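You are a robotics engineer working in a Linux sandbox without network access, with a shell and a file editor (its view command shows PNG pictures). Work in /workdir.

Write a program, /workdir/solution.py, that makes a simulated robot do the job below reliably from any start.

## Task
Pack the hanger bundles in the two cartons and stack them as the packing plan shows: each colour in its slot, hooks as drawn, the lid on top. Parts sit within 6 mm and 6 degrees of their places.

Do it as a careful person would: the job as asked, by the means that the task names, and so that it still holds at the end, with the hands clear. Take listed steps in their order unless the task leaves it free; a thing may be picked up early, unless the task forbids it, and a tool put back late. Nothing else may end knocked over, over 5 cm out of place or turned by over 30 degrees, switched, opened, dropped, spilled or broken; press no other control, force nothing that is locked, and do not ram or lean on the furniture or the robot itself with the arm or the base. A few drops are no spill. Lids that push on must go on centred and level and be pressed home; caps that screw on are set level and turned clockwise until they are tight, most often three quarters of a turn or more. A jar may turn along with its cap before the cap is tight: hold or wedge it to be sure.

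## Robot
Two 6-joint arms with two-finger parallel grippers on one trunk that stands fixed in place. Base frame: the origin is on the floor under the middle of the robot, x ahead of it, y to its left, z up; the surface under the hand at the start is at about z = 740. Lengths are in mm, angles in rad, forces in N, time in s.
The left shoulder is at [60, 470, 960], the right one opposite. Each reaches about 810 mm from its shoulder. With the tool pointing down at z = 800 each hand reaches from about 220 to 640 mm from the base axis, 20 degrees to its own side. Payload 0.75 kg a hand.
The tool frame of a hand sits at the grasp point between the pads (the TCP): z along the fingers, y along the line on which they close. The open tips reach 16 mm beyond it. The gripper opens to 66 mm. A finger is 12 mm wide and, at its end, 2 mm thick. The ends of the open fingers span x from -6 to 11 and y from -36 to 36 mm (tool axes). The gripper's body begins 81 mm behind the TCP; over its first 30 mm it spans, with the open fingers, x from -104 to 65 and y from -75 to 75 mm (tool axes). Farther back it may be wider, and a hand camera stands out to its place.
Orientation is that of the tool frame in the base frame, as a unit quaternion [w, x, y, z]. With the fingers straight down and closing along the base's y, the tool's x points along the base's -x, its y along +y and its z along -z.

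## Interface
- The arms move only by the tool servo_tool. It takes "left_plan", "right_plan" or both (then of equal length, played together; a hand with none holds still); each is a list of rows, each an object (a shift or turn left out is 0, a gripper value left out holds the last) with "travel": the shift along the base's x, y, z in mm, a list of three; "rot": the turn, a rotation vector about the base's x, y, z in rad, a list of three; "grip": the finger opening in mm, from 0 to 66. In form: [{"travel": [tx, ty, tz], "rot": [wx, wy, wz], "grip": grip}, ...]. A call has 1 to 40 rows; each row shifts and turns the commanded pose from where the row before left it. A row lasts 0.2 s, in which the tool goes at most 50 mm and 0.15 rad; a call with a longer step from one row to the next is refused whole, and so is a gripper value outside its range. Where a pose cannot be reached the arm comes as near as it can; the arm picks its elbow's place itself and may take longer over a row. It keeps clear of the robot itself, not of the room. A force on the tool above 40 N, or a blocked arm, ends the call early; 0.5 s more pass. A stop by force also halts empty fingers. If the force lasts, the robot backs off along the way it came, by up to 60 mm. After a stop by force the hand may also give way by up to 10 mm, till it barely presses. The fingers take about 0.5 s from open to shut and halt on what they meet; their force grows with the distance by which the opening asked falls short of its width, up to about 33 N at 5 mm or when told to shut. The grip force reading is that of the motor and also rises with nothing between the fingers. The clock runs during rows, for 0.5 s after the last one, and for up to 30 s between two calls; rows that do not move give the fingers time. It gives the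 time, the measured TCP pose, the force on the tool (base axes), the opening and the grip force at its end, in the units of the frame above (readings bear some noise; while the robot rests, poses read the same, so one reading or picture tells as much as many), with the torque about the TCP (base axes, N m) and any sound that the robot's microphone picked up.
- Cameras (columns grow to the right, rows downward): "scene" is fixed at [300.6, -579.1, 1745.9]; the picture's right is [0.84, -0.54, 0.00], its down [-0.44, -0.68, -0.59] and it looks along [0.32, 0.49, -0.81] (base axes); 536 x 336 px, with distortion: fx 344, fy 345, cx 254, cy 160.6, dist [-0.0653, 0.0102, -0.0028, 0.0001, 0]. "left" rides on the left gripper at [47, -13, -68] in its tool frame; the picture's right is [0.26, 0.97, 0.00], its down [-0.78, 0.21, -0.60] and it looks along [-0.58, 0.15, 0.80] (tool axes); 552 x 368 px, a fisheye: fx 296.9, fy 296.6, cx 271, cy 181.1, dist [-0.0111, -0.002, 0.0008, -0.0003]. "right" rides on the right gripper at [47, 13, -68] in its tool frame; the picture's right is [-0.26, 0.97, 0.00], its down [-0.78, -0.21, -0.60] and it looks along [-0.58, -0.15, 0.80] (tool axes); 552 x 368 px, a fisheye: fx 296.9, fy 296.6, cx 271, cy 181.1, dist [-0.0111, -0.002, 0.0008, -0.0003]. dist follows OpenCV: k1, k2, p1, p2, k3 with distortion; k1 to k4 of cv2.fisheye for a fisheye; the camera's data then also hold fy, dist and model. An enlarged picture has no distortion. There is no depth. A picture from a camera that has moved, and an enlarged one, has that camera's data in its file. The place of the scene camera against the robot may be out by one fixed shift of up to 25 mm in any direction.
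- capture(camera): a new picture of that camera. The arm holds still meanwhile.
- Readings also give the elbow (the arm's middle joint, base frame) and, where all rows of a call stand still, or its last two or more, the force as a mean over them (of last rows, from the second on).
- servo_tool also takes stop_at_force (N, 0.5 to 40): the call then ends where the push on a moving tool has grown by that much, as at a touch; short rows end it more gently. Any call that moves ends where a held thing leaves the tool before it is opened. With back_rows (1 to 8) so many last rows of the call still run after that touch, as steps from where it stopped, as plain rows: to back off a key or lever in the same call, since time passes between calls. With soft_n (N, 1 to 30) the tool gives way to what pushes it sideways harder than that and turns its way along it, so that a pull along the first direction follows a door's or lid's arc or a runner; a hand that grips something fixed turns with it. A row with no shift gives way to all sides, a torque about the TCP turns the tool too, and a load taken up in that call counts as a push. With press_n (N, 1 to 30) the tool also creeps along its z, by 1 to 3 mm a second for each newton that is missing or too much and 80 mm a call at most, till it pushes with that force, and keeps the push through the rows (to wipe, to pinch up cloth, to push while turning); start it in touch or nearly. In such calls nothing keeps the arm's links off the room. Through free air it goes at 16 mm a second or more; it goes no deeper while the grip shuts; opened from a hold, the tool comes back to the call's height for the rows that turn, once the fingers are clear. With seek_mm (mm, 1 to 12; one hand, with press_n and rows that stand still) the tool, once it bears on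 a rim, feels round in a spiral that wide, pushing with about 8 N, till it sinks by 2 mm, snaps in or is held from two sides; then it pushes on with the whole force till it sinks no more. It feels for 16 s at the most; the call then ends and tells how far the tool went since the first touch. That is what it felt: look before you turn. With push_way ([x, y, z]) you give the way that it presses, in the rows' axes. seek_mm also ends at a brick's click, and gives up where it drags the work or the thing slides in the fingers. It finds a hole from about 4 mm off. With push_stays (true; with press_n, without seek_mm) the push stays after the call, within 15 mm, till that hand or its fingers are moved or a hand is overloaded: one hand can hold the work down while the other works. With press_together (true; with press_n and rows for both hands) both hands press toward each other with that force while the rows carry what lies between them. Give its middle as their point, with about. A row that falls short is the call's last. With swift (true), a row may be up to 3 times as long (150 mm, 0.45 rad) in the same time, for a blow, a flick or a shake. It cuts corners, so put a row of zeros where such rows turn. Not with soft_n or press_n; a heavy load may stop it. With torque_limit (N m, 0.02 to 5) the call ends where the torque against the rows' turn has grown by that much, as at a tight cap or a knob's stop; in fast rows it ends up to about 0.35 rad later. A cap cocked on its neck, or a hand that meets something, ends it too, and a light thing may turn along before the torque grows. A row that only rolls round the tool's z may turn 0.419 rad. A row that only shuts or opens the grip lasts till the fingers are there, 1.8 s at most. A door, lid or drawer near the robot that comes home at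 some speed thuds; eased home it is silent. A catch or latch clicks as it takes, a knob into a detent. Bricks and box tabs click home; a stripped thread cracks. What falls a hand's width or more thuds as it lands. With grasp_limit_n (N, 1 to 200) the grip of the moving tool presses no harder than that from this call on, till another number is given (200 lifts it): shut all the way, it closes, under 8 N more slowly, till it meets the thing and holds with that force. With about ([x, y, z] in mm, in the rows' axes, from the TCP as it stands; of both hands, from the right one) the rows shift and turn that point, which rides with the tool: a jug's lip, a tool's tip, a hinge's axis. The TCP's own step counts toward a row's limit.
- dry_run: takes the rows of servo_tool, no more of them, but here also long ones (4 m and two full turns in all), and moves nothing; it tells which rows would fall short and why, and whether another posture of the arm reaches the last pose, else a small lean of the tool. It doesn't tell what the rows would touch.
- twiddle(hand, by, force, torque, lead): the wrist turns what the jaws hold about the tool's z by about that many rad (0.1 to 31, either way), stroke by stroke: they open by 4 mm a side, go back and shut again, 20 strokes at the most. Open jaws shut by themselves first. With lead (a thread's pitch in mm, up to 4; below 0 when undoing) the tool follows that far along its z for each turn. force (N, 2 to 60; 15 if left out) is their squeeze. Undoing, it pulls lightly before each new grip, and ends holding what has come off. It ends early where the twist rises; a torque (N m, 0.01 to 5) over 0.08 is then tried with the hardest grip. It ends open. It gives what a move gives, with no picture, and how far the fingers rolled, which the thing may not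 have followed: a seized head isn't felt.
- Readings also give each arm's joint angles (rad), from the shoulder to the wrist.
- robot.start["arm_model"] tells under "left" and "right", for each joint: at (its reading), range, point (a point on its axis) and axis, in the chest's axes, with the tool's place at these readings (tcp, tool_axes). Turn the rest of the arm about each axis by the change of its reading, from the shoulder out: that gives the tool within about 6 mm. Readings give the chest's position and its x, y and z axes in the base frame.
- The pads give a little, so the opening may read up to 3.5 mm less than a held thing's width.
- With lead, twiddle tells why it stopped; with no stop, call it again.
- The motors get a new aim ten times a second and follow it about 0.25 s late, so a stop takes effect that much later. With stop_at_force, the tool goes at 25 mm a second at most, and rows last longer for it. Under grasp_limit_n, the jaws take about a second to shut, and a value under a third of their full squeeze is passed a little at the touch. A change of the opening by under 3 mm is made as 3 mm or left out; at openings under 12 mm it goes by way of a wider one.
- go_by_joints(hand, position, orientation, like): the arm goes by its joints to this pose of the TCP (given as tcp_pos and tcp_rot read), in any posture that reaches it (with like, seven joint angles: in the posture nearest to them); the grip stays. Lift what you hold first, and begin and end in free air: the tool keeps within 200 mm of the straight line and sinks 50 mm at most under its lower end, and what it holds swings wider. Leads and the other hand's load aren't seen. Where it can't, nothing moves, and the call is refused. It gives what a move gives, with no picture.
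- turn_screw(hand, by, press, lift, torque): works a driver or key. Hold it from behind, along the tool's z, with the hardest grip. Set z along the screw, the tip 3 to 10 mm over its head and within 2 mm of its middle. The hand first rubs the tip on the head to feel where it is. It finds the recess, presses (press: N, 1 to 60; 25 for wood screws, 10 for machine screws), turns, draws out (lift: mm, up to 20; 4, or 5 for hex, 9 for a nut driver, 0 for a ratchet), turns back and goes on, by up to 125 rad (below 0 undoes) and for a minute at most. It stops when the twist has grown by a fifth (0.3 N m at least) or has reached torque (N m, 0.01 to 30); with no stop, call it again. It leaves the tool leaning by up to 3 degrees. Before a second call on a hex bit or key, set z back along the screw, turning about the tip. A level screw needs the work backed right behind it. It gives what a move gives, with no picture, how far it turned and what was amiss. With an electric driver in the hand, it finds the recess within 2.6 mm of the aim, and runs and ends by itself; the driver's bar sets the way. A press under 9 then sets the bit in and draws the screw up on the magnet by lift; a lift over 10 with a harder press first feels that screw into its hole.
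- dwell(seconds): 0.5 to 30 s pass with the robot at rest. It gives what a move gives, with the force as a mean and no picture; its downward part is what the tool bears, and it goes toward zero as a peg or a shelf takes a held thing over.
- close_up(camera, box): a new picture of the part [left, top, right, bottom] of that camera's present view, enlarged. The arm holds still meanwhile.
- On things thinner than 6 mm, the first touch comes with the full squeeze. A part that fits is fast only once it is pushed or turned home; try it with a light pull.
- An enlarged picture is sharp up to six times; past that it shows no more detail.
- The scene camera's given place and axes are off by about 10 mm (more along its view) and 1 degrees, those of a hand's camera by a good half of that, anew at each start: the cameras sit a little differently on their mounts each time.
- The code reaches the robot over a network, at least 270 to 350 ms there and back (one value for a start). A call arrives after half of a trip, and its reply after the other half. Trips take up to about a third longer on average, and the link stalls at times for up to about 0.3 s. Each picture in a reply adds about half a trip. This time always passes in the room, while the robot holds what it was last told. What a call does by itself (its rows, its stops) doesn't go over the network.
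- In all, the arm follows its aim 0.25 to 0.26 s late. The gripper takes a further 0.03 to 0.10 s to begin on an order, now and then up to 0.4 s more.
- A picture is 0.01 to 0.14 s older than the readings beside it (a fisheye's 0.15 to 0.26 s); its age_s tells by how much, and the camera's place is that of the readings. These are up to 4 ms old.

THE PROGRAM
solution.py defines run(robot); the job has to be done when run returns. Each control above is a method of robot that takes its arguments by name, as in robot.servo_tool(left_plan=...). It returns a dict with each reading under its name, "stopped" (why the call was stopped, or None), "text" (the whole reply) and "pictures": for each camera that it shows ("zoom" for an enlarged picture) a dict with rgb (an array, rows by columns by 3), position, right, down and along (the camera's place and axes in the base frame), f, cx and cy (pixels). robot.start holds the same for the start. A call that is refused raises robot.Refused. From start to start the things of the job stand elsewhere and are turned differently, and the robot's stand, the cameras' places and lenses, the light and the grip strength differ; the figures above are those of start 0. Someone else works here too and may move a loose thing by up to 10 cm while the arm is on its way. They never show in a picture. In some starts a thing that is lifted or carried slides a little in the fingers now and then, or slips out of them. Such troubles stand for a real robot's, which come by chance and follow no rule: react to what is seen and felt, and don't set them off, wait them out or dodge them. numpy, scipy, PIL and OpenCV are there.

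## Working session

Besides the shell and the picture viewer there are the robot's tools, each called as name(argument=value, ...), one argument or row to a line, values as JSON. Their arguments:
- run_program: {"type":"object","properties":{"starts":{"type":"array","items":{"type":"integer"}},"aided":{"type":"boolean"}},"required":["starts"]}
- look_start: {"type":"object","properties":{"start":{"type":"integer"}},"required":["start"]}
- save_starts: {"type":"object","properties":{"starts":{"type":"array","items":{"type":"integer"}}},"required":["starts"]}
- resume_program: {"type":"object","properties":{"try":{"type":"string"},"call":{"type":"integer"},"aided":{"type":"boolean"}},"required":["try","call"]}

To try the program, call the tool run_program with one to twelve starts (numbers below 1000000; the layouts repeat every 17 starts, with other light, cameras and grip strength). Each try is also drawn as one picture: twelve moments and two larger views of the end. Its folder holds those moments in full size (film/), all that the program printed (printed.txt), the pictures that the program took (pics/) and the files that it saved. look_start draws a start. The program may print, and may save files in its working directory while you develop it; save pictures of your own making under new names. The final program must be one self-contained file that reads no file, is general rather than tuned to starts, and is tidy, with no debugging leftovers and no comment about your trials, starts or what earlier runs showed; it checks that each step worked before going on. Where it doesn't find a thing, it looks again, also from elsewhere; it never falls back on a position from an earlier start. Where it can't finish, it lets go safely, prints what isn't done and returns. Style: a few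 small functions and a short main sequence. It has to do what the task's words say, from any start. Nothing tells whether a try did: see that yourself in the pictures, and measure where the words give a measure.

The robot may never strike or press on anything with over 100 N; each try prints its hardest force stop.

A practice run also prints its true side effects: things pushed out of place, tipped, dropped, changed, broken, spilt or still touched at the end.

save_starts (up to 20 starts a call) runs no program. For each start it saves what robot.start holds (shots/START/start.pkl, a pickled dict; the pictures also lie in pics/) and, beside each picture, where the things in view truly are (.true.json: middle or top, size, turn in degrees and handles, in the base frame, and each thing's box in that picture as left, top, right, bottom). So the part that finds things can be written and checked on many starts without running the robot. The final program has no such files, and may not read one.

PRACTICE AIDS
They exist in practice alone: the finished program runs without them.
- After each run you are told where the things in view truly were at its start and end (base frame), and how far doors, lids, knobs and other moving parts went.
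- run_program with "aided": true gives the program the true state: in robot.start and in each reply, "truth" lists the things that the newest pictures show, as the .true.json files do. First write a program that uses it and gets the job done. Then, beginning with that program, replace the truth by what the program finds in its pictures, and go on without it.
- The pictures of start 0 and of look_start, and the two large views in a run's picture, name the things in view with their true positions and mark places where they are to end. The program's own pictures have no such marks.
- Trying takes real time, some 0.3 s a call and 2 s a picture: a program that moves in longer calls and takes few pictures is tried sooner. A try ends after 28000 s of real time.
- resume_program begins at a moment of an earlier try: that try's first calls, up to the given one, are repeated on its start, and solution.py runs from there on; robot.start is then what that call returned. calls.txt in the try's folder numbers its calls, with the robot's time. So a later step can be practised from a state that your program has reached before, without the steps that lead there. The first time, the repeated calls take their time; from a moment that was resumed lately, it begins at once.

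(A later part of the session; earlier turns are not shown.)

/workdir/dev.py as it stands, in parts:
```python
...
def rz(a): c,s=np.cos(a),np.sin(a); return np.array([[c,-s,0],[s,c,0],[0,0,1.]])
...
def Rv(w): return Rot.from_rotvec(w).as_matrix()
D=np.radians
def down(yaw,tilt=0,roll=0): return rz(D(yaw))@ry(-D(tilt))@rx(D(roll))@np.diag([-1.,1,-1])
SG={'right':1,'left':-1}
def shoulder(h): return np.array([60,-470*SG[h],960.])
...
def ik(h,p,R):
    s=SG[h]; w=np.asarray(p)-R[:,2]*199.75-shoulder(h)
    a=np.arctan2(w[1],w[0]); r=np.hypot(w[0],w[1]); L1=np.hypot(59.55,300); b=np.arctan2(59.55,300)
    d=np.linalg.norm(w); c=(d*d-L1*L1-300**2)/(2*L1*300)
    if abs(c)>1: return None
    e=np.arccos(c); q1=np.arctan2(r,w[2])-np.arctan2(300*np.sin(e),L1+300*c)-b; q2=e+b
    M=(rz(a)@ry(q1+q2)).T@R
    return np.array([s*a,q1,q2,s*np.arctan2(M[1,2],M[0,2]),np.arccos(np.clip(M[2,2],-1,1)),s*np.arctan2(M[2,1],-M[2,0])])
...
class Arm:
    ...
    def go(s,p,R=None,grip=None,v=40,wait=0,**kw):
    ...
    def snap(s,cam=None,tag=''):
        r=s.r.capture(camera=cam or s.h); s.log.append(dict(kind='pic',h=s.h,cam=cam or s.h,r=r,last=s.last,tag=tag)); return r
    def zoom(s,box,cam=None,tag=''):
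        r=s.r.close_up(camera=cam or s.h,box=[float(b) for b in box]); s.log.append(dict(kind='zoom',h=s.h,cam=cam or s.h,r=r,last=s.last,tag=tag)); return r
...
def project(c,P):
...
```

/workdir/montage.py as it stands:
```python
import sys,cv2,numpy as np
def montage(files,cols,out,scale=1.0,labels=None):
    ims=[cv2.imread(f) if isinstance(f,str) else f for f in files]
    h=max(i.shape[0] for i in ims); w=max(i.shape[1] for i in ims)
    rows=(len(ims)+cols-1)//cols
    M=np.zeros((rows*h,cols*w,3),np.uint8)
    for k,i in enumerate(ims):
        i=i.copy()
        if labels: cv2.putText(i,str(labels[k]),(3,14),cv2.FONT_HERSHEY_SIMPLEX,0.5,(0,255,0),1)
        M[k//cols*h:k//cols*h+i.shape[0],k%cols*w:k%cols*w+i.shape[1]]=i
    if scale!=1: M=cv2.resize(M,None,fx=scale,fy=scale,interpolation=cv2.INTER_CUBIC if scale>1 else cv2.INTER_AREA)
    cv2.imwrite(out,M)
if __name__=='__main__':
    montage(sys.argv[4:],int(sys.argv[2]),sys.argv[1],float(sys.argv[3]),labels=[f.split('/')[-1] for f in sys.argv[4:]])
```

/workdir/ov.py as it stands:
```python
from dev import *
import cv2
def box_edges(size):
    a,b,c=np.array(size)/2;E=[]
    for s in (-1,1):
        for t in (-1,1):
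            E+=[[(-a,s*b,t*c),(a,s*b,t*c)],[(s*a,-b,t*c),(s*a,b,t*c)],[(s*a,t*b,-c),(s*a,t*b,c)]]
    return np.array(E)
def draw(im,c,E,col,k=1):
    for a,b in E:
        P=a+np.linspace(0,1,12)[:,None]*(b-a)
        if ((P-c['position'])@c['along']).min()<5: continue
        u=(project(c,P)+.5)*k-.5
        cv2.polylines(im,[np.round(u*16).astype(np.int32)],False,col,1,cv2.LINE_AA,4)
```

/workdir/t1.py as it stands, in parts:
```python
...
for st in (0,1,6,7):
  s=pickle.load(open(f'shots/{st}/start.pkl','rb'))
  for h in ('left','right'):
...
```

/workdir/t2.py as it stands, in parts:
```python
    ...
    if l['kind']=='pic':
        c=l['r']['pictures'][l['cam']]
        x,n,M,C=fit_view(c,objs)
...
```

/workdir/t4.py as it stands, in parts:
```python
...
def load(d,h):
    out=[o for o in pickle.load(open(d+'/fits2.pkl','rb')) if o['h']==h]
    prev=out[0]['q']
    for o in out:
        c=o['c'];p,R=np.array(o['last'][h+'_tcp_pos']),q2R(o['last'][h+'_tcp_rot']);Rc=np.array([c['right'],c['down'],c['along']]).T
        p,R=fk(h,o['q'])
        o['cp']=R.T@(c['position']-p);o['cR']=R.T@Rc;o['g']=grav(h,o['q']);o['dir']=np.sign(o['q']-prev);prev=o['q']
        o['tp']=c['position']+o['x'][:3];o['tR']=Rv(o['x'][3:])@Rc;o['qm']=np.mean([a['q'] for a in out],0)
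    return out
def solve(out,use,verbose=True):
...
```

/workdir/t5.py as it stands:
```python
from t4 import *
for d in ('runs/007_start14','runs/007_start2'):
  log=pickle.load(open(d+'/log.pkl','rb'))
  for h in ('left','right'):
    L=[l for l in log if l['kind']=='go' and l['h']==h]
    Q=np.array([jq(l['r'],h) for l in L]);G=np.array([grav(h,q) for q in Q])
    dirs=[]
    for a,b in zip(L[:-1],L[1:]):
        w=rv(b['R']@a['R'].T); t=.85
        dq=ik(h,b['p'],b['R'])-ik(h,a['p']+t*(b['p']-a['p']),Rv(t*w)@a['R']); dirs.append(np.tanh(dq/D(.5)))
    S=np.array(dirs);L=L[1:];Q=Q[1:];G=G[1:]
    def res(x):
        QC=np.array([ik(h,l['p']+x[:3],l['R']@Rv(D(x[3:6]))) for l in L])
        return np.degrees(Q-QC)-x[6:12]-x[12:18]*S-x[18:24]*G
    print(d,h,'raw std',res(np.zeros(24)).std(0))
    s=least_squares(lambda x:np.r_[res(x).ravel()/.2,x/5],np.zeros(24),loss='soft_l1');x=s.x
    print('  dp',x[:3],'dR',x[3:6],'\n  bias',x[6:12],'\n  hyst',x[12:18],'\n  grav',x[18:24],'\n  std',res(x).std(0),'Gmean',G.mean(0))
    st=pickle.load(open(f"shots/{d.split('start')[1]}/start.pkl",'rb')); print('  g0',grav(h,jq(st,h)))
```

```bash
cd /workdir; python3 - <<'E'
from t4 import *
log=pickle.load(open('runs/007_start14/log.pkl','rb'))
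h='left';t0=0
for l in [l for l in log if l['kind']=='go' and l['h']==h][:30]:
    r=l['r'];R=q2R(r[h+'_tcp_rot']);w=np.degrees(rv(R@l['R'].T))
    print(np.degrees(jq(r,h)).round(0),(r[h+'_tcp_pos']-l['p']).round(1),w.round(1),(R.T@w).round(1),np.degrees(jq(r,h)-ik(h,l['p'],l['R'])).round(1),r['stopped'],r['text'][:r['text'].find('clock')][:80])
E
```

```text
[18. -4. 85. 37. 92. 16.] [  5.2  -3.3 -10. ] [0.7 1.4 0.6] [-0.5  0.8 -1.4] [ 0.4  1.4  0.1 -0.3 -0.5  0.7] None 
[59. 13. 78. -1. 67. 87.] [ 0.8  3.4 -0.9] [ 0.6 -0.6  0.4] [-0.3 -0.9 -0. ] [ 0.1 -0.5  0.8 -1.1 -0.1  0.5] None 
[ 61.  -8.  80. -17.  85.  39.] [ 4.7 -9.3 -9.3] [1.2 0.7 0.2] [-0.9  1.1  0.2] [ 0.1  2.4 -1.  -0.1  0.3  0.2] None 
[  24.   19.   77.   15.   70. -110.] [-3.1 -0.2 -1.2] [ 0.1  1.7 -0.5] [ 1.3 -1.1 -0.1] [-0.1  0.5 -0.6  0.6  1.7 -0.2] None 
[ 16.  10.  89.  30.  86. -13.] [ 2.6 -0.7 -6.6] [0.2 1.2 0.1] [ 0.3  1.  -0.7] [-0.1  1.5 -0.5  0.1  0.4  0.1] None 
[40. 16. 63. 14. 96. 65.] [-0.4 -0.1  1.5] [ 0.6 -0.8  0.4] [-0.2 -1.  -0.2] [ 0.5 -0.2 -0.3 -0.8  0.   0.5] None 
[ 54. -19. 107. -10.  40. 136.] [ 4.4 -4.6 -4.1] [1.8 1.  1.2] [-1.  -2.2 -0.3] [ 0.6  2.1 -2.  -2.2  2.2  2.4] None 
[ 14.  10.  67.  23. 107. -44.] [ 2.1 -1.   4.4] [-0.9  0.7  0.8] [ 0.9 -0.8 -0.8] [-0.5  0.7 -1.6  1.3  1.   1. ] None 
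[ 47.  22.  63. -23.  92. -53.] [1.2 3.  1.6] [-0.5  1.8  0.1] [ 1.7 -0.8  0.1] [-1.   0.4 -1.4  1.6  1.4 -1.4] None 
[  9.  23.  65.  29. 102. -36.] [ 5.5 -2.4  3.4] [-0.5  0.2  0.2] [ 0.4 -0.3 -0.2] [-0.   1.4 -2.6  0.6  1.1  0.8] None 
[ 50.  22.  66.  -2.  63. 107.] [0.5 2.6 0.6] [ 1.1 -0.1  0.6] [-0.5 -1.2 -0.1] [ 0.1  0.3 -0.9 -1.2  1.6  0.8] None 
[59. 18. 70. -3. 75. 65.] [  5.3  -4.3 -12.9] [1.5 0.3 0.8] [-1.7  0.  -0.5] [-0.   2.5 -1.4 -0.7  0.6  0.7] None 
[35. 35. 50. 17. 90. 38.] [-1.5  0.8  3.1] [ 0.7 -0.4  0.4] [-0.6 -0.6 -0.4] [ 0.3 -0.5  0.3 -0.8  0.1  0.7] None 
[ 38.  31.  42.  -1.  94. -48.] [  8.5  -2.7 -17.2] [0.7 2.5 0.1] [ 2.4  0.9 -0.2] [-0.8  3.9 -3.6  1.1  2.1 -0.5] None 
[ 45.  34.  52. -10.  87. -83.] [3.3 0.7 3.5] [-0.4  1.6  0.5] [ 1.1 -1.2 -0.5] [-0.7  1.5 -3.3  1.2  2.6 -0.7] None 
[ 41.  34.  34. -13. 102. -32.] [  3.3  -2.3 -10.6] [ 0.6  1.8 -0.6] [1.5 1.  0.9] [-0.4  2.5 -2.5  0.9  1.6 -1.1] None 
[ 47.  30.  55.  -9.  83. -91.] [ 2.5 -0.2 -6.9] [0.6 2.2 0.2] [ 2.  -1.2 -0.2] [-0.7  2.1 -2.5  1.2  2.3 -0.6] None 
[ 45. -14. 114.  25.  40.  51.] [ 5.5 -1.6 -2.5] [1.1 0.6 0.5] [-1.2 -0.2 -0.4] [-0.1  1.4 -1.3 -1.3  0.8  1.3] None 
[ 52.  11.  84. -18.  61.   6.] [0.1 0.4 2.3] [-0.6  0.4  0.2] [ 0.5 -0.1 -0.5] [-0.2 -0.1 -0.3  0.8  0.2 -0.3] None 
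[15.  8. 95. 28. 76. -3.] [5.  0.5 3.8] [-0.2 -0.3  0.7] [ 0.1 -0.6 -0.5] [-0.3  0.3 -1.1  0.2  0.3  0.5] None 
[  1.  -4.  95.  48.  73. 151.] [ 6.7  0.7 -8.6] [ 1.   3.5 -0.3] [ 0.1 -3.1 -2. ] [ 0.1  2.8 -2.6 -1.6  2.3  2.3] None 
[ 75.  21.  59. -31.  87. 106.] [3.8 0.6 3.3] [ 0.7 -0.4  0.8] [-0.6 -1.  -0.2] [-0.1  1.1 -2.  -0.7  1.6 -0.5] None 
[ 21. -24. 125.  55.  51.  21.] [ 6.4 -3.5 -0. ] [0.5 0.9 0.9] [-0.7 -0.4 -1. ] [ 0.8  1.3 -1.5 -1.3 -0.8  2.3] None 
[  8.  15.  58.  50. 104.  24.] [ 3.9 -3.7  0.8] [0.1 0.3 1.3] [ 0.2 -0.8 -1.1] [ 0.4  0.6 -1.1 -0.1 -0.6  1.6] None 
[ 50.  -2.  82. -13.  91.  -8.] [ 6.3 -5.4 -2.6] [0.1 1.1 0.3] [ 0.9  0.8 -0.2] [-0.7  2.2 -2.2  0.8  0.9 -0.4] None 
[67. 34. 48. -9. 96. 72.] [5.5 2.7 4.6] [ 0.7 -0.8  0.3] [-0.7 -0.8 -0.2] [-0.2  0.5 -1.6 -1.   1.5 -0.4] None 
[ 40. -13.  88. -10.  86. -29.] [ 5.2 -1.3  0.4] [-0.4  1.1 -0.1] [ 1.2  0.1 -0.1] [-1.2  1.3 -1.7  1.4  0.7 -1.2] None 
[ 42.  17.  55.   1.  82. 124.] [3.2 1.  0.8] [1.6 0.7 0.7] [-0.8 -1.7 -0.3] [-0.   1.9 -3.6 -0.9  3.2  0.5] None 
[ 59.  19.  74. -24.  75.  90.] [ 3.6 -0.3  5.4] [ 0.3 -0.7  0.5] [-0.1 -0.8 -0.3] [-0.   0.4 -1.6 -0.6  1.1 -0. ] None 
[ 40. -12.  94.   9.  80. -10.] [ 4.4 -3.3 -2. ] [-0.1  1.1 -0.1] [ 0.9  0.6 -0.3] [-0.5  1.5 -1.1  0.8  0.6 -0.4] None 
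```

```bash
cd /workdir; sed -i 's/    if abs(c)>1: return None/    if abs(c)>1.03: return None\n    c=min(c,1.)/' dev.py; sed -i 's/    def res(x):/    k=Q[:,2]>D(35);L=[l for l,a in zip(L,k) if a];Q=Q[k];G=G[k];S=S[k]\n    def res(x):/' t5.py; python3 t5.py 2>&1 | tail -40
```

```text
runs/007_start14 left raw std [0.44 1.03 1.03 1.01 0.92 0.93]
  dp [ 0.92 -0.05  9.08] dR [ 0.35 -1.   -0.02] 
  bias [-0.07  0.3  -3.3   0.06  0.06  0.01] 
  hyst [-0.21 -1.05 -0.6  -0.07 -0.16 -0.14] 
  grav [-0.    0.17  0.78  0.48 -0.05 -0.21] 
  std [0.23 0.48 0.55 0.22 0.38 0.32] Gmean [ 0.    6.65  4.35 -0.02  0.22  0.02]
  g0 [ 0.    6.23  4.24  0.04  0.08 -0.  ]
runs/007_start14 right raw std [0.4  1.23 1.57 1.3  1.15 1.27]
  dp [-1.19 -0.12  9.66] dR [-0.8  -0.43  0.22] 
  bias [ 0.01 -0.12 -0.81 -0.02 -0.13  0.22] 
  hyst [-0.24 -1.   -0.52 -0.19 -0.24 -0.27] 
  grav [-0.    0.17  0.33  0.53 -0.14 -0.6 ] 
  std [0.26 0.55 0.52 0.23 0.34 0.34] Gmean [ 0.    6.84  4.35 -0.12  0.27 -0.  ]
  g0 [ 0.    8.19  4.22  0.08  0.05 -0.  ]
runs/007_start2 left raw std [0.37 1.1  1.11 0.9  1.14 0.82]
  dp [ 1.61 -0.67  7.58] dR [ 0.75 -0.87  0.06] 
  bias [-0.06 -0.56  2.28  0.03  0.   -0.07] 
  hyst [-0.16 -1.02 -0.34 -0.18 -0.24 -0.16] 
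  grav [ 0.    0.23 -0.42  0.53  0.48  1.36] 
  std [0.15 0.38 0.35 0.16 0.27 0.23] Gmean [ 0.    6.81  4.31 -0.14  0.19  0.01]
  g0 [ 0.    6.54  4.23  0.06  0.07 -0.  ]
runs/007_start2 right raw std [0.46 1.09 1.48 1.24 1.39 1.29]
  dp [ 0.16  0.62 11.4 ] dR [-1.19 -0.6   0.03] 
  bias [ 0.04  0.29  0.09  0.01 -0.05  0.03] 
  hyst [-0.19 -0.88 -0.36 -0.19 -0.16 -0.22] 
  grav [0.   0.13 0.04 0.5  0.27 1.44] 
  std [0.13 0.37 0.32 0.16 0.24 0.2 ] Gmean [ 0.    6.43  4.24 -0.19  0.22  0.  ]
  g0 [ 0.    9.02  4.22  0.08  0.04 -0.  ]
```

```bash
cd /workdir
python3 - <<'E'
from ov import *
from montage import montage
ims=[]
for st in (0,1,5,7,9,10,13,16):
    s=pickle.load(open(f'shots/{st}/start.pkl','rb'));c=s['pictures']['scene']
    k=3.6
    xs=np.arange(1200,0,-k);ys=np.arange(950,-950,-k)
    X,Y=np.meshgrid(xs,ys,indexing='ij');u=project(c,np.c_[X.ravel(),Y.ravel(),np.full(X.size,740)]).astype(np.float32)
    im=cv2.remap(c['rgb'][...,::-1].copy(),u[:,0].reshape(X.shape),u[:,1].reshape(X.shape),cv2.INTER_LINEAR)
    f=lambda x,y:(int((950-y)/k),int((1200-x)/k))
    for x in range(200,1200,200): cv2.line(im,f(x,950),f(x,-950),(255,255,0),1);cv2.putText(im,str(x),f(x,940),0,.4,(255,255,0))
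    for y in range(-800,900,200): cv2.line(im,f(0,y),f(1200,y),(255,255,0),1);cv2.putText(im,str(y),f(10,y),0,.4,(255,255,0))
    for t in json.load(open(f'shots/{st}/pics/000_scene.true.json'))['things']:
        P=np.array([[-1,-1,0],[1,-1,0],[1,1,0],[-1,1,0]])*np.array(t['size'])/2@rz(D(t['yaw'])).T+t['centre']
        cv2.polylines(im,[np.array([f(*p[:2]) for p in P])],True,(255,0,255))
    ims.append(im)
montage(ims,3,'v/a.png',labels=(0,1,5,7,9,10,13,16))
E
```

```text
(no output)
```

View /workdir/v/a.png

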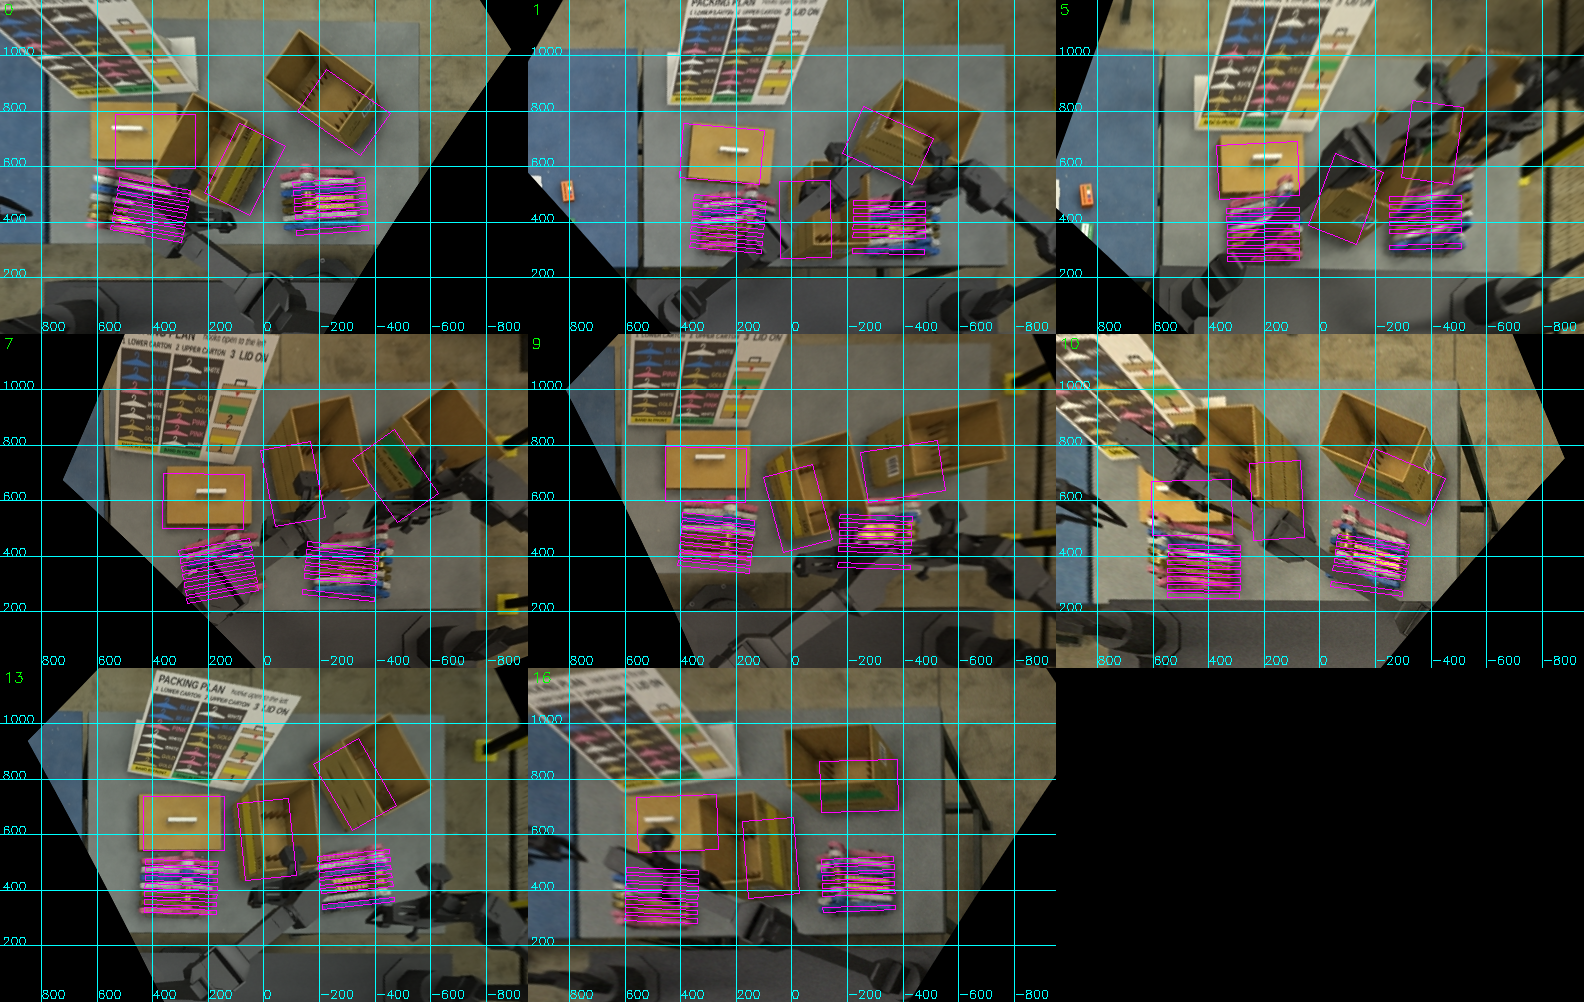

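```bash
cd /workdir
cat > solution.py <<'E'
import sys; sys.path.insert(0,'/workdir')
from dev import *
def run(robot):
    log=[]
    R=Arm(robot,'right',log);L=Arm(robot,'left',log)
    try:
        for A,p,yaw in ((R,[400,-470,1000],-10),(L,[400,500,1000],40)):
            A.go(p,down(yaw,-10),wait=1)
            for g in (66,50,35,20,8,0):
                A.go(p,grip=g,wait=4); A.snap()
                if g in(35,0): A.zoom([196,70,376,250])
    finally:
        pickle.dump(log,open('log.pkl','wb'))
E
```

```text
(no output)
```

run_program(
  starts=[14],
)

```text
start 14: the program ran to its end; ended at 39 s after 30 calls; force stops 0; side effects: none; picture: runs/008_start14/film.png
truly, at the start (base frame, mm): yellow banded carton middle [517.0, 49.0, 816.0], turned -5.0 degrees; green banded carton middle [706.0, -291.0, 816.0], turned 129.0 degrees; carton lid middle [648.0, 386.0, 765.0], turned -88.0 degrees; gold hanger bundle middle [370.0, -300.0, 808.0], turned -94.0 degrees; gold hanger bundle middle [374.0, 407.0, 808.0], turned -97.0 degrees; white hanger bundle middle [457.0, -306.0, 808.0], turned -94.0 degrees; white hanger bundle middle [461.0, 397.0, 808.0], turned 83.0 degrees; pink hanger bundle middle [317.0, 414.0, 808.0], turned -97.0 degrees; blue hanger bundle middle [312.0, -295.0, 808.0], turned -94.0 degrees; blue hanger bundle middle [428.0, -304.0, 808.0], turned -94.0 degrees; white hanger bundle middle [403.0, 404.0, 808.0], turned -97.0 degrees; pink hanger bundle middle [486.0, -308.0, 808.0], turned -94.0 degrees; pink hanger bundle middle [489.0, 394.0, 808.0], turned -97.0 degrees; gold hanger bundle middle [345.0, 411.0, 808.0], turned 83.0 degrees; gold hanger bundle middle [399.0, -302.0, 808.0], turned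 86.0 degrees; blue hanger bundle middle [432.0, 401.0, 808.0], turned -97.0 degrees
truly, at the end (base frame, mm): yellow banded carton middle [517.0, 49.0, 816.0], turned -5.0 degrees; green banded carton middle [706.0, -291.0, 816.0], turned 129.0 degrees; carton lid middle [648.0, 386.0, 765.0], turned -88.0 degrees; gold hanger bundle middle [370.0, -300.0, 808.0], turned -94.0 degrees; gold hanger bundle middle [374.0, 407.0, 808.0], turned -97.0 degrees; white hanger bundle middle [457.0, -306.0, 808.0], turned -94.0 degrees; white hanger bundle middle [461.0, 397.0, 808.0], turned 83.0 degrees; pink hanger bundle middle [317.0, 414.0, 808.0], turned -97.0 degrees; blue hanger bundle middle [312.0, -295.0, 808.0], turned -94.0 degrees; blue hanger bundle middle [428.0, -304.0, 808.0], turned -94.0 degrees; white hanger bundle middle [403.0, 404.0, 808.0], turned -97.0 degrees; pink hanger bundle middle [486.0, -308.0, 808.0], turned -94.0 degrees; pink hanger bundle middle [489.0, 394.0, 808.0], turned -97.0 degrees; gold hanger bundle middle [345.0, 411.0, 808.0], turned 83.0 degrees; gold hanger bundle middle [399.0, -302.0, 808.0], turned 86.0 degrees; blue hanger bundle middle [432.0, 401.0, 808.0], turned -97.0 degrees
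```

```bash
cd /workdir; d=$(ls -d runs/* | tail -1); echo $d; python3 - <<E
from dev import *
import cv2
from montage import montage
log=pickle.load(open('$d/log.pkl','rb'))
print([(l['last'][l['h']+'_width'],l['last'][l['h']+'_grasp_force']) for l in log if l['kind']=='pic'])
ims=[(255*(l['r']['pictures']['zoom']['rgb'][...,::-1]/255.)**.55).astype(np.uint8) for l in log if l['kind']=='zoom']
montage(ims[:3],3,'v/a.png')
print([{k:v for k,v in l['r']['pictures']['zoom'].items() if k!='rgb'} for l in log if l['kind']=='zoom'][0])
print([{k:v for k,v in l['r']['pictures']['right'].items() if k!='rgb'} for l in log if l['kind']=='pic' and l['h']=='right'][2])
E
```

```text
runs/008_start14
[(66.1, 0.1), (50.1, 0.1), (35.0, 0.1), (19.9, 0.0), (8.1, 0.1), (0.0, 17.8), (66.1, 0.0), (50.1, 0.0), (35.0, 0.0), (19.9, 0.1), (8.1, 0.1), (0.0, 17.9)]
{'position': array([ 365.8, -455.1, 1082.6]), 'right': array([ 0.42,  0.91, -0.03]), 'down': array([ 0.82, -0.36,  0.45]), 'along': array([ 0.4 , -0.21, -0.89]), 'f': 833.7, 'cx': 226.6, 'cy': 344.7, 'age_s': 0.25}
{'position': array([ 365.8, -455.1, 1082.5]), 'right': array([ 0.42,  0.91, -0.03]), 'down': array([ 0.82, -0.36,  0.45]), 'along': array([ 0.4 , -0.21, -0.89]), 'f': 296.9, 'cx': 271.0, 'cy': 181.1, 'fy': 296.6, 'dist': array([-0.01, -0.  ,  0.  , -0.  ]), 'model': 'fisheye', 'age_s': 0.223}
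```

View /workdir/v/a.png

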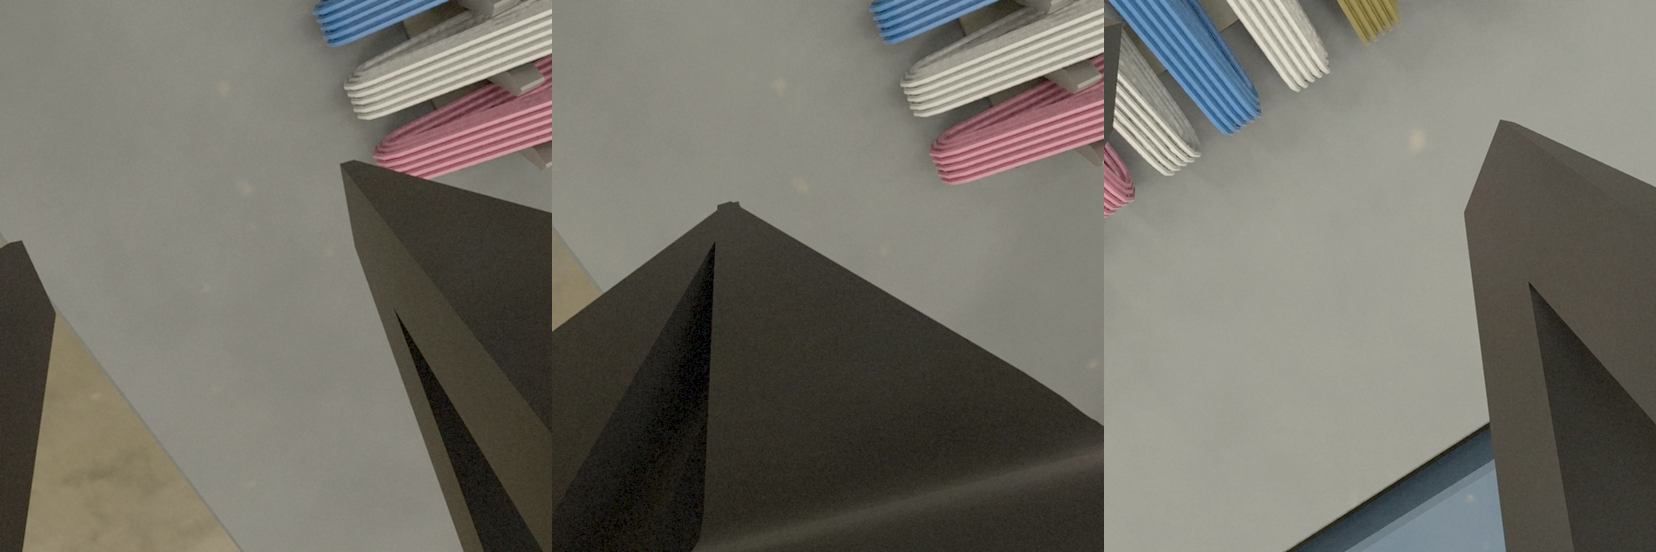

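```bash
cd /workdir; cat > t6.py <<'E'
from fit0 import *
from scipy.optimize import least_squares
from montage import montage
def nominal_mount(h):
    s=SG[h]; R=np.array([[-.26*s,.97,0],[-.78,-.21*s,-.6],[-.58,-.15*s,.8]]).T; u,_,v=np.linalg.svd(R); return np.array([47,13*s,-68.]),u@v
V=[]
for st in range(17):
    s=pickle.load(open(f'shots/{st}/start.pkl','rb'))
    for h in SG: V.append((st,h,s['pictures'][h],s[h+'_width']))
for d,st in (('008_start14',14),('005_start6',6)):
    for l in pickle.load(open(f'runs/{d}/log.pkl','rb')):
        if l['kind']=='pic' and l['last'][l['h']+'_width']>5: V.append((st,l['h'],l['r']['pictures'][l['h']],l['last'][l['h']+'_width']))
keys=sorted({v[:2] for v in V})
def cam(c,h,m):
    p,R=nominal_mount(h); R=Rv(D(m[3:]))@R; c=dict(c); c['position']=p+m[:3]; c['right'],c['down'],c['along']=R.T; return c
def model(g,w):
    P=[];T=[];S=[]
    t=np.linspace(3,36,16)[:,None]; t2=np.linspace(2,44,20)[:,None]; t3=np.linspace(-2.2,5.2,8)[:,None]
    for s in (-1,1):
        m=np.array([1,s,1.])
        for p0,dv,tt,ins in (((g[0],g[1],16),(g[2],g[3],-1),t,(-1,-1,-1)),((g[4],g[5],16),(g[6],g[7],-1),t2,(1,1,-1)),((0,g[8],g[9]),(1,g[10],g[11]),t3,(0,1,-1))):
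            P.append((np.array(p0)+[0,w/2,0]+tt*dv)*m);T.append(np.tile(np.array(dv)*m,(len(tt),1)));S.append(np.tile(np.array(ins)*m,(len(tt),1)))
    return np.vstack(P),np.vstack(T),np.vstack(S)
def pts(c,g,w):
    P,T,S=model(g,w);u=project(c,P);t=project(c,P+.1*T)-u;t/=np.linalg.norm(t,axis=1)[:,None];n=np.c_[-t[:,1],t[:,0]]
    cen=np.vstack([np.tile(u[:44].mean(0),(44,1)),np.tile(u[44:].mean(0),(44,1))])
    n*=np.sign(((u-cen)*n).sum(1))[:,None];return u,n
g=np.array([7,.5,.33,.45,-4,-1,-.33,.03,-1,16,0,0.])
F=[np.log(cv2.GaussianBlur(v[2]['rgb'].astype(np.float32).max(2),(0,0),.7)+60) for v in V]
M={}
for k in keys:
    i=[j for j,v in enumerate(V) if v[:2]==k][0];v=V[i];G=cv2.GaussianBlur(F[i],(0,0),2);gx,gy=cv2.Sobel(G,-1,1,0),cv2.Sobel(G,-1,0,1);best=(-1,0)
    _,n=pts(cam(v[2],v[1],np.zeros(6)),g,v[3]);P=model(g,v[3])[0]
    for x in np.arange(-14,15,1.5):
      for y in np.arange(-12,13,1.5):
        for z in np.arange(-14,15,2):
            m=np.array([x,y,z,0,0,0]);u=np.clip(project(cam(v[2],v[1],m),P).round().astype(int),0,[551,367]) if 0 else None
            c=cam(v[2],v[1],np.zeros(6)) if (x,y,z)==(-14,-12,-14) else c
            u=np.clip(project(c,P-m[:3]).round().astype(int),0,[551,367])
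            s=np.clip(gx[u[:,1],u[:,0]]*n[:,0]+gy[u[:,1],u[:,0]]*n[:,1],0,.6).sum()
            if s>best[0]:best=(s,m)
    M[k]=best[1]
x=np.r_[g,np.concatenate([M[k] for k in keys])];g0=g.copy()
from scipy.sparse import lil_matrix
for rng in (10,8,6,4,3,2):
    O=[]
    for v,f in zip(V,F):
        j=12+6*keys.index(v[:2]);u,n=pts(cam(v[2],v[1],x[j:j+6]),x[:12],v[3]);s=np.arange(-rng,rng+.1,.5);U=(u[:,None]+s[None,:,None]*n[:,None]).astype(np.float32)
        p=np.exp(cv2.remap(f,U[...,0],U[...,1],cv2.INTER_LINEAR));gr=p[:,2:]-p[:,:-2];gg=gr*(p[:,:-2]<170)
        k=np.clip(gg.argmax(1),1,gr.shape[1]-2);i=np.arange(len(u));a,b,c=gr[i,k-1],gr[i,k],gr[i,k+1]
        ok=(b>10)&(b>=a)&(b>=c);d=s[k+1]+.25*(a-c)/(a-2*b+c-1e-6);O.append((j,ok,(u+d[:,None]*n)[ok],n[ok]))
    for it in range(3):
        H=np.diag(1/np.r_[[3,3,1,1,3,3,1,1,3,.01,1,1],np.tile([4,4,4,.4,.4,.4],len(keys))]**2);b=H@(x-np.r_[g0,np.zeros(6*len(keys))]);rr=[]
        for v,(j,ok,t,n) in zip(V,O):
            idx=np.r_[0:12,j:j+6];f=lambda y:((project(cam(v[2],v[1],y[12:]),model(y[:12],v[3])[0][ok])-t)*n).sum(1)
            y=x[idx];r=f(y);J=np.array([(f(y+e*1e-3)-r)/1e-3 for e in np.eye(18)]).T;w=1/(1+(r/(rng*.25))**2)**2/rng**2*4
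            H[np.ix_(idx,idx)]+=J.T@(J*w[:,None]);b[idx]+=J.T@(w*r);rr.append(r)
        x=x-np.linalg.solve(H,b)
    print(rng,np.median(abs(np.concatenate(rr))),x[:12].round(3).tolist())
m=x[12:].reshape(-1,6)
for h in SG: k=[i for i,a in enumerate(keys) if a[1]==h];print(h,m[k].mean(0),m[k].std(0))
for k,a in zip(keys,m):
    if k[0] in (2,14,6): print(k,a)
pickle.dump((x[:12],dict(zip(keys,m))),open('finger.pkl','wb'))
ims=[]
for i in (0,3,10,15,35,37,38,42,44):
    v=V[i];j=12+6*keys.index(v[:2]);u,n=pts(cam(v[2],v[1],x[j:j+6]),x[:12],v[3]);im=v[2]['rgb'][...,::-1].copy()
    for a in u: cv2.circle(im,tuple(a.round().astype(int)),1,(0,255,0),-1)
    ims.append(im[80:330,40:520])
montage(ims,3,'v/a.png')
E
time python3 t6.py
```

```text
10 0.6810020431908522 [9.081, 5.338, 0.295, 0.284, -3.144, 0.211, -0.329, 0.088, 0.537, 16.0, -0.033, -0.147]
8 0.2892477052955868 [9.255, 4.425, 0.224, 0.398, -3.194, 0.418, -0.342, 0.092, 0.454, 16.0, -0.025, -0.105]
6 0.21010797652185298 [9.067, 3.586, 0.208, 0.426, -2.91, 0.322, -0.348, 0.095, 0.285, 16.0, -0.012, -0.048]
4 0.15651759850442656 [8.844, 3.304, 0.207, 0.428, -2.655, 0.245, -0.35, 0.096, 0.193, 16.0, -0.003, -0.005]
3 0.13786283900594343 [8.73, 3.14, 0.205, 0.429, -2.566, 0.213, -0.352, 0.097, 0.139, 16.0, 0.007, 0.023]
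2 0.11712096444541896 [8.72, 2.966, 0.203, 0.434, -2.467, 0.171, -0.354, 0.098, 0.108, 16.0, 0.007, 0.022]
right [ 0.35 -1.43  0.9   0.1  -0.05 -0.02] [5.09 2.95 4.13 0.18 0.13 0.18]
left [-0.73  0.79  0.41 -0.13  0.05  0.05] [6.11 2.81 4.1  0.15 0.11 0.26]
(2, 'left') [ 5.75  4.01 -5.57 -0.12  0.03  0.05]
(2, 'right') [-2.07 -5.78  3.78 -0.11  0.13  0.2 ]
(6, 'left') [ 2.69 -2.05 -5.67 -0.31  0.31  0.69]
(6, 'right') [6.94 3.98 1.45 0.29 0.18 0.3 ]
(14, 'left') [-11.17   2.95  -0.4   -0.07   0.12  -0.2 ]
(14, 'right') [-0.73  2.53  4.4   0.09 -0.34 -0.45]
real	0m10.911s
user	0m10.913s
sys	0m0.140s
```

View /workdir/v/a.png

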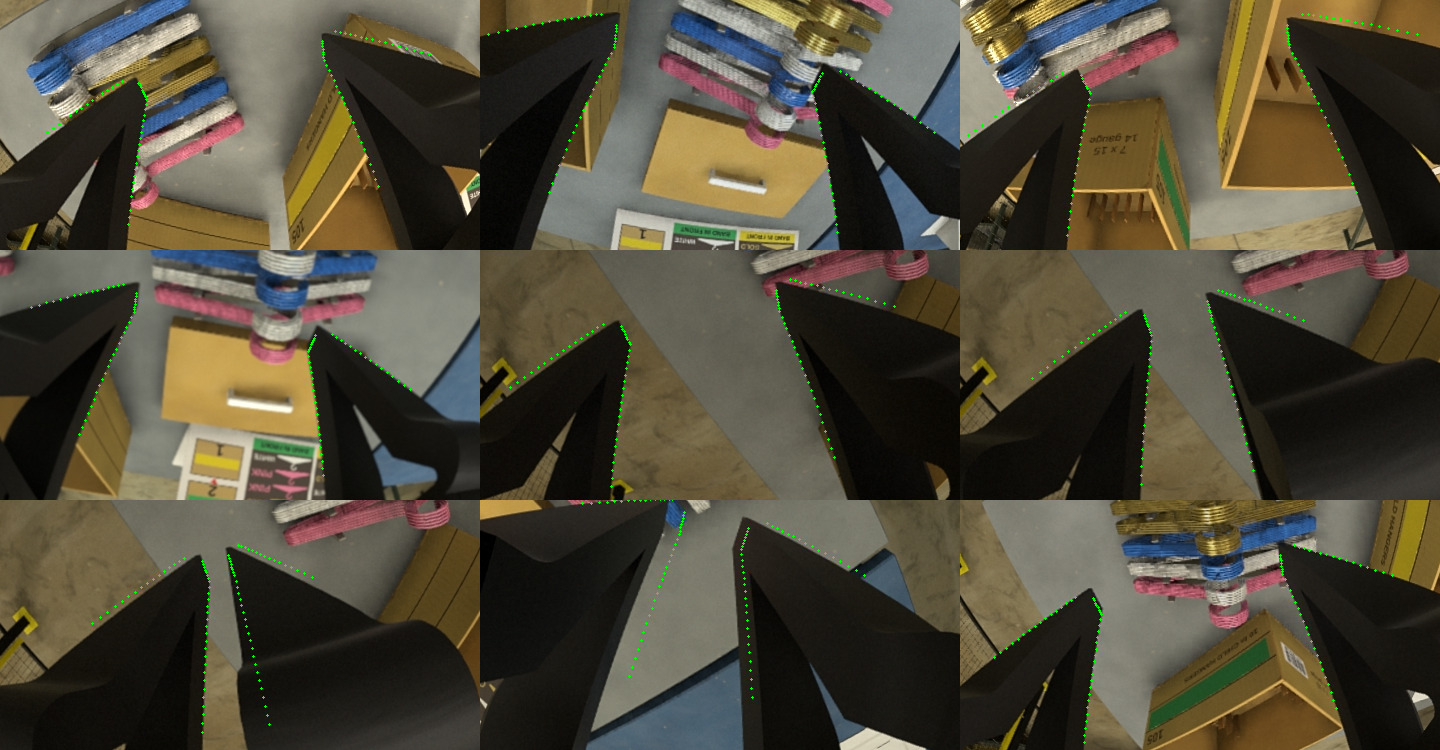

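```bash
cd /workdir; sed -i 's/^g=np.array(\[7,.5.*/g=np.array([8.7,1.8,.2,.42,-2.4,0,-.354,.098,0,16,0,0.])/; s/np.arange(-14,15,1.5)/np.arange(-20,21,1.5)/; s/(x,y,z)==(-14,-12,-14)/(x,y,z)==(-20,-12,-14)/; s/for rng in (10,8,6,4,3,2)/for rng in (14,14,14,14,10,10,10,8,8,6,6,4,3,2)/; s/np.tile(\[4,4,4,.4,.4,.4\]/np.tile([6,6,6,.6,.6,.6]/' t6.py; time python3 t6.py | tail -11
```

```text
4 0.12921763243518689 [8.317, 1.944, 0.202, 0.433, -1.577, -0.038, -0.357, 0.099, 0.009, 16.0, 0.006, 0.052]
3 0.11750081908517762 [8.323, 1.954, 0.203, 0.433, -1.545, -0.046, -0.357, 0.099, -0.005, 16.0, 0.006, 0.038]
2 0.11273878053135988 [8.35, 1.975, 0.203, 0.433, -1.514, -0.048, -0.358, 0.099, -0.032, 16.0, 0.012, 0.042]
right [ 0.76 -1.5   1.66  0.17 -0.05  0.03] [4.87 2.85 5.54 0.25 0.23 0.22]
left [-0.97  1.26  1.35 -0.25  0.07  0.06] [6.49 3.03 6.13 0.16 0.21 0.38]
(2, 'left') [ 6.18  4.09 -5.23 -0.11  0.17  0.06]
(2, 'right') [-1.71 -5.73  3.96 -0.11  0.31  0.28]
(6, 'left') [ 2.67 -2.11 -8.11 -0.33  0.41  0.67]
(6, 'right') [ 6.98  4.03 -0.95  0.33  0.24  0.3 ]
(14, 'left') [-13.49   7.94   9.21  -0.22  -0.28   0.66]
(14, 'right') [-0.3   2.59  4.86  0.12 -0.31 -0.33]
real	0m19.081s
user	0m19.161s
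sys	0m0.088s
```

View /workdir/v/a.png

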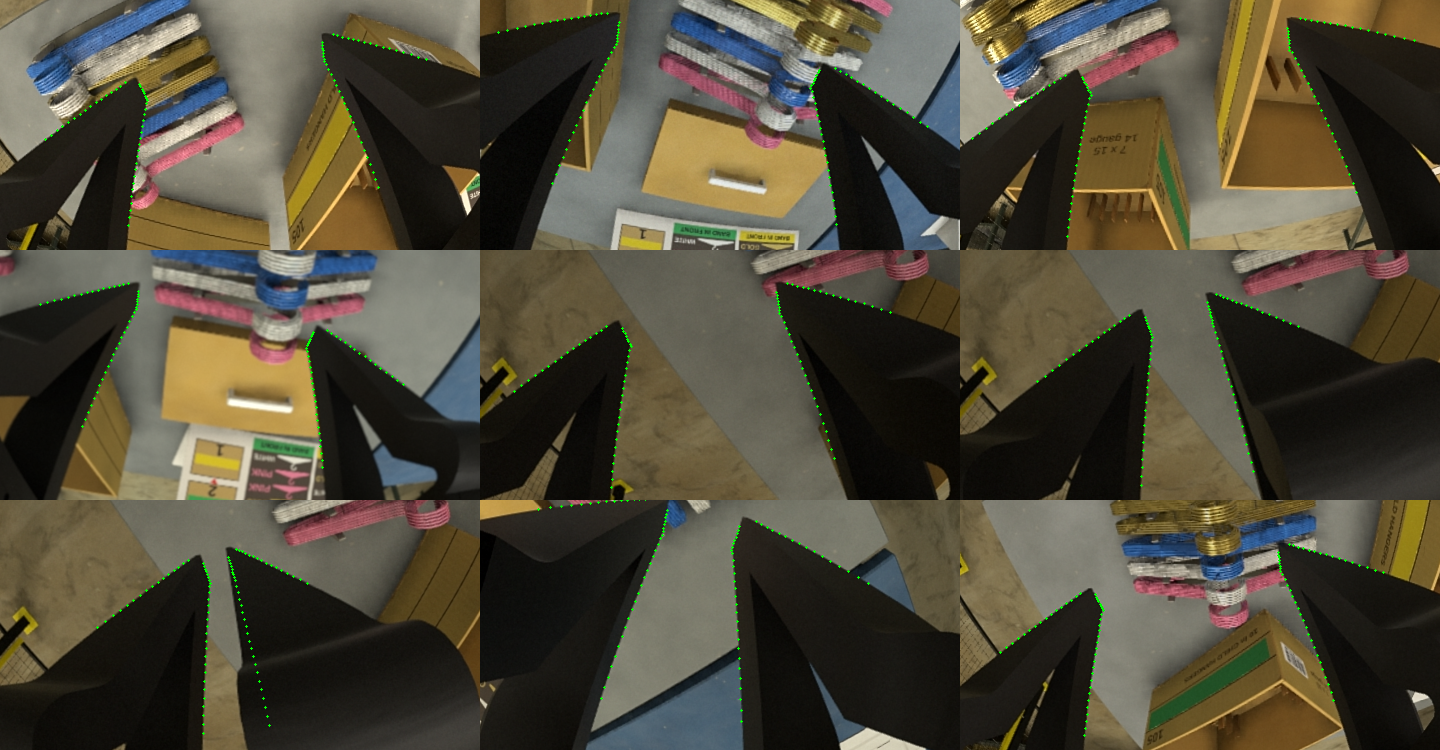

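```bash
cd /workdir
python3 - <<'E'
from t4 import *
for d in ('runs/007_start14','runs/007_start2'):
    for h in ('left','right'):
        out=load(d,h)
        mp=np.mean([o['cp'] for o in out],0);mR=Rot.from_matrix([o['cR'] for o in out]).mean().as_matrix()
        for o in out:
            c=o['c'];Rc=np.array([c['right'],c['down'],c['along']]).T;R=Rc@mR.T;o['q']=ik(h,c['position']-R@mp,R);o['cp']=mp;o['cR']=mR
        print(d,h)
        solve(out,['off','cam','base'],False);solve(out,['off','cam','base','link'],False);solve(out,['off','cam','base','grav'],False);solve(out,['off','cam','grav','base','link'],True)
E
```

```text
runs/007_start14 left
['off', 'cam', 'base'] mad [0.75 0.65 0.8  0.07 0.09 0.05]
['off', 'cam', 'base', 'link'] mad [0.53 0.36 0.5  0.06 0.07 0.06]
['off', 'cam', 'base', 'grav'] mad [0.59 0.66 0.52 0.09 0.08 0.06]
['off', 'cam', 'grav', 'base', 'link'] mad [0.55 0.36 0.47 0.07 0.07 0.05]
      off [ 0.11  0.24 -0.64 -1.13 -1.64 -2.82]
      cam [-14.83   7.32   4.93  -0.04  -0.29   0.04]
      grav [-0.   -0.01  0.04 -0.03 -0.11 -0.04]
      base [-12.14   2.29  -0.52  -0.03  -0.05  -0.11]
      link [ 0.65  2.49  2.68  4.93 -0.05]
runs/007_start14 right
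['off', 'cam', 'base'] mad [0.8  0.62 1.08 0.06 0.1  0.05]
['off', 'cam', 'base', 'link'] mad [0.51 0.46 0.67 0.06 0.08 0.06]
['off', 'cam', 'base', 'grav'] mad [0.83 0.56 0.86 0.09 0.11 0.07]
['off', 'cam', 'grav', 'base', 'link'] mad [0.53 0.47 0.62 0.06 0.08 0.06]
      off [-0.37  0.42 -0.5   2.68 -1.45  4.06]
      cam [-0.98  3.83  2.72 -0.02 -0.5   0.56]
      grav [ 0.    0.    0.12 -0.13 -0.1   0.28]
      base [-7.12 -7.19  1.36  0.16 -0.46 -0.37]
      link [0.68 2.63 2.89 2.72 0.78]
runs/007_start2 left
['off', 'cam', 'base'] mad [0.65 0.88 0.91 0.07 0.06 0.05]
['off', 'cam', 'base', 'link'] mad [0.54 0.28 0.28 0.06 0.06 0.05]
['off', 'cam', 'base', 'grav'] mad [0.59 0.69 0.6  0.09 0.08 0.06]
['off', 'cam', 'grav', 'base', 'link'] mad [0.54 0.23 0.32 0.08 0.07 0.05]
      off [ 0.57 -0.38  0.18 -2.69 -1.03 -0.21]
      cam [ 5.34  1.87 -1.92  0.18  0.07 -2.46]
      grav [-0.    0.02  0.04 -0.16  0.08 -0.26]
      base [-2.95  5.67  0.98  0.26  0.1  -0.56]
      link [ 0.46  2.96  3.69 -1.92 -0.31]
runs/007_start2 right
['off', 'cam', 'base'] mad [0.62 0.68 0.86 0.08 0.11 0.06]
['off', 'cam', 'base', 'link'] mad [0.4  0.41 0.47 0.07 0.11 0.07]
['off', 'cam', 'base', 'grav'] mad [0.5  0.71 0.86 0.1  0.12 0.07]
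['off', 'cam', 'grav', 'base', 'link'] mad [0.36 0.42 0.46 0.09 0.11 0.09]
      off [-0.07 -0.3   0.74 -0.44  2.67 -0.91]
      cam [-2.54 -3.85  2.45 -0.34  0.21  1.56]
      grav [ 0.   -0.01 -0.26 -0.44 -0.07 -1.01]
      base [-0.04 -2.89  1.15 -0.48  0.59 -0.07]
      link [ 0.33  2.77  3.22  2.45 -0.36]
```

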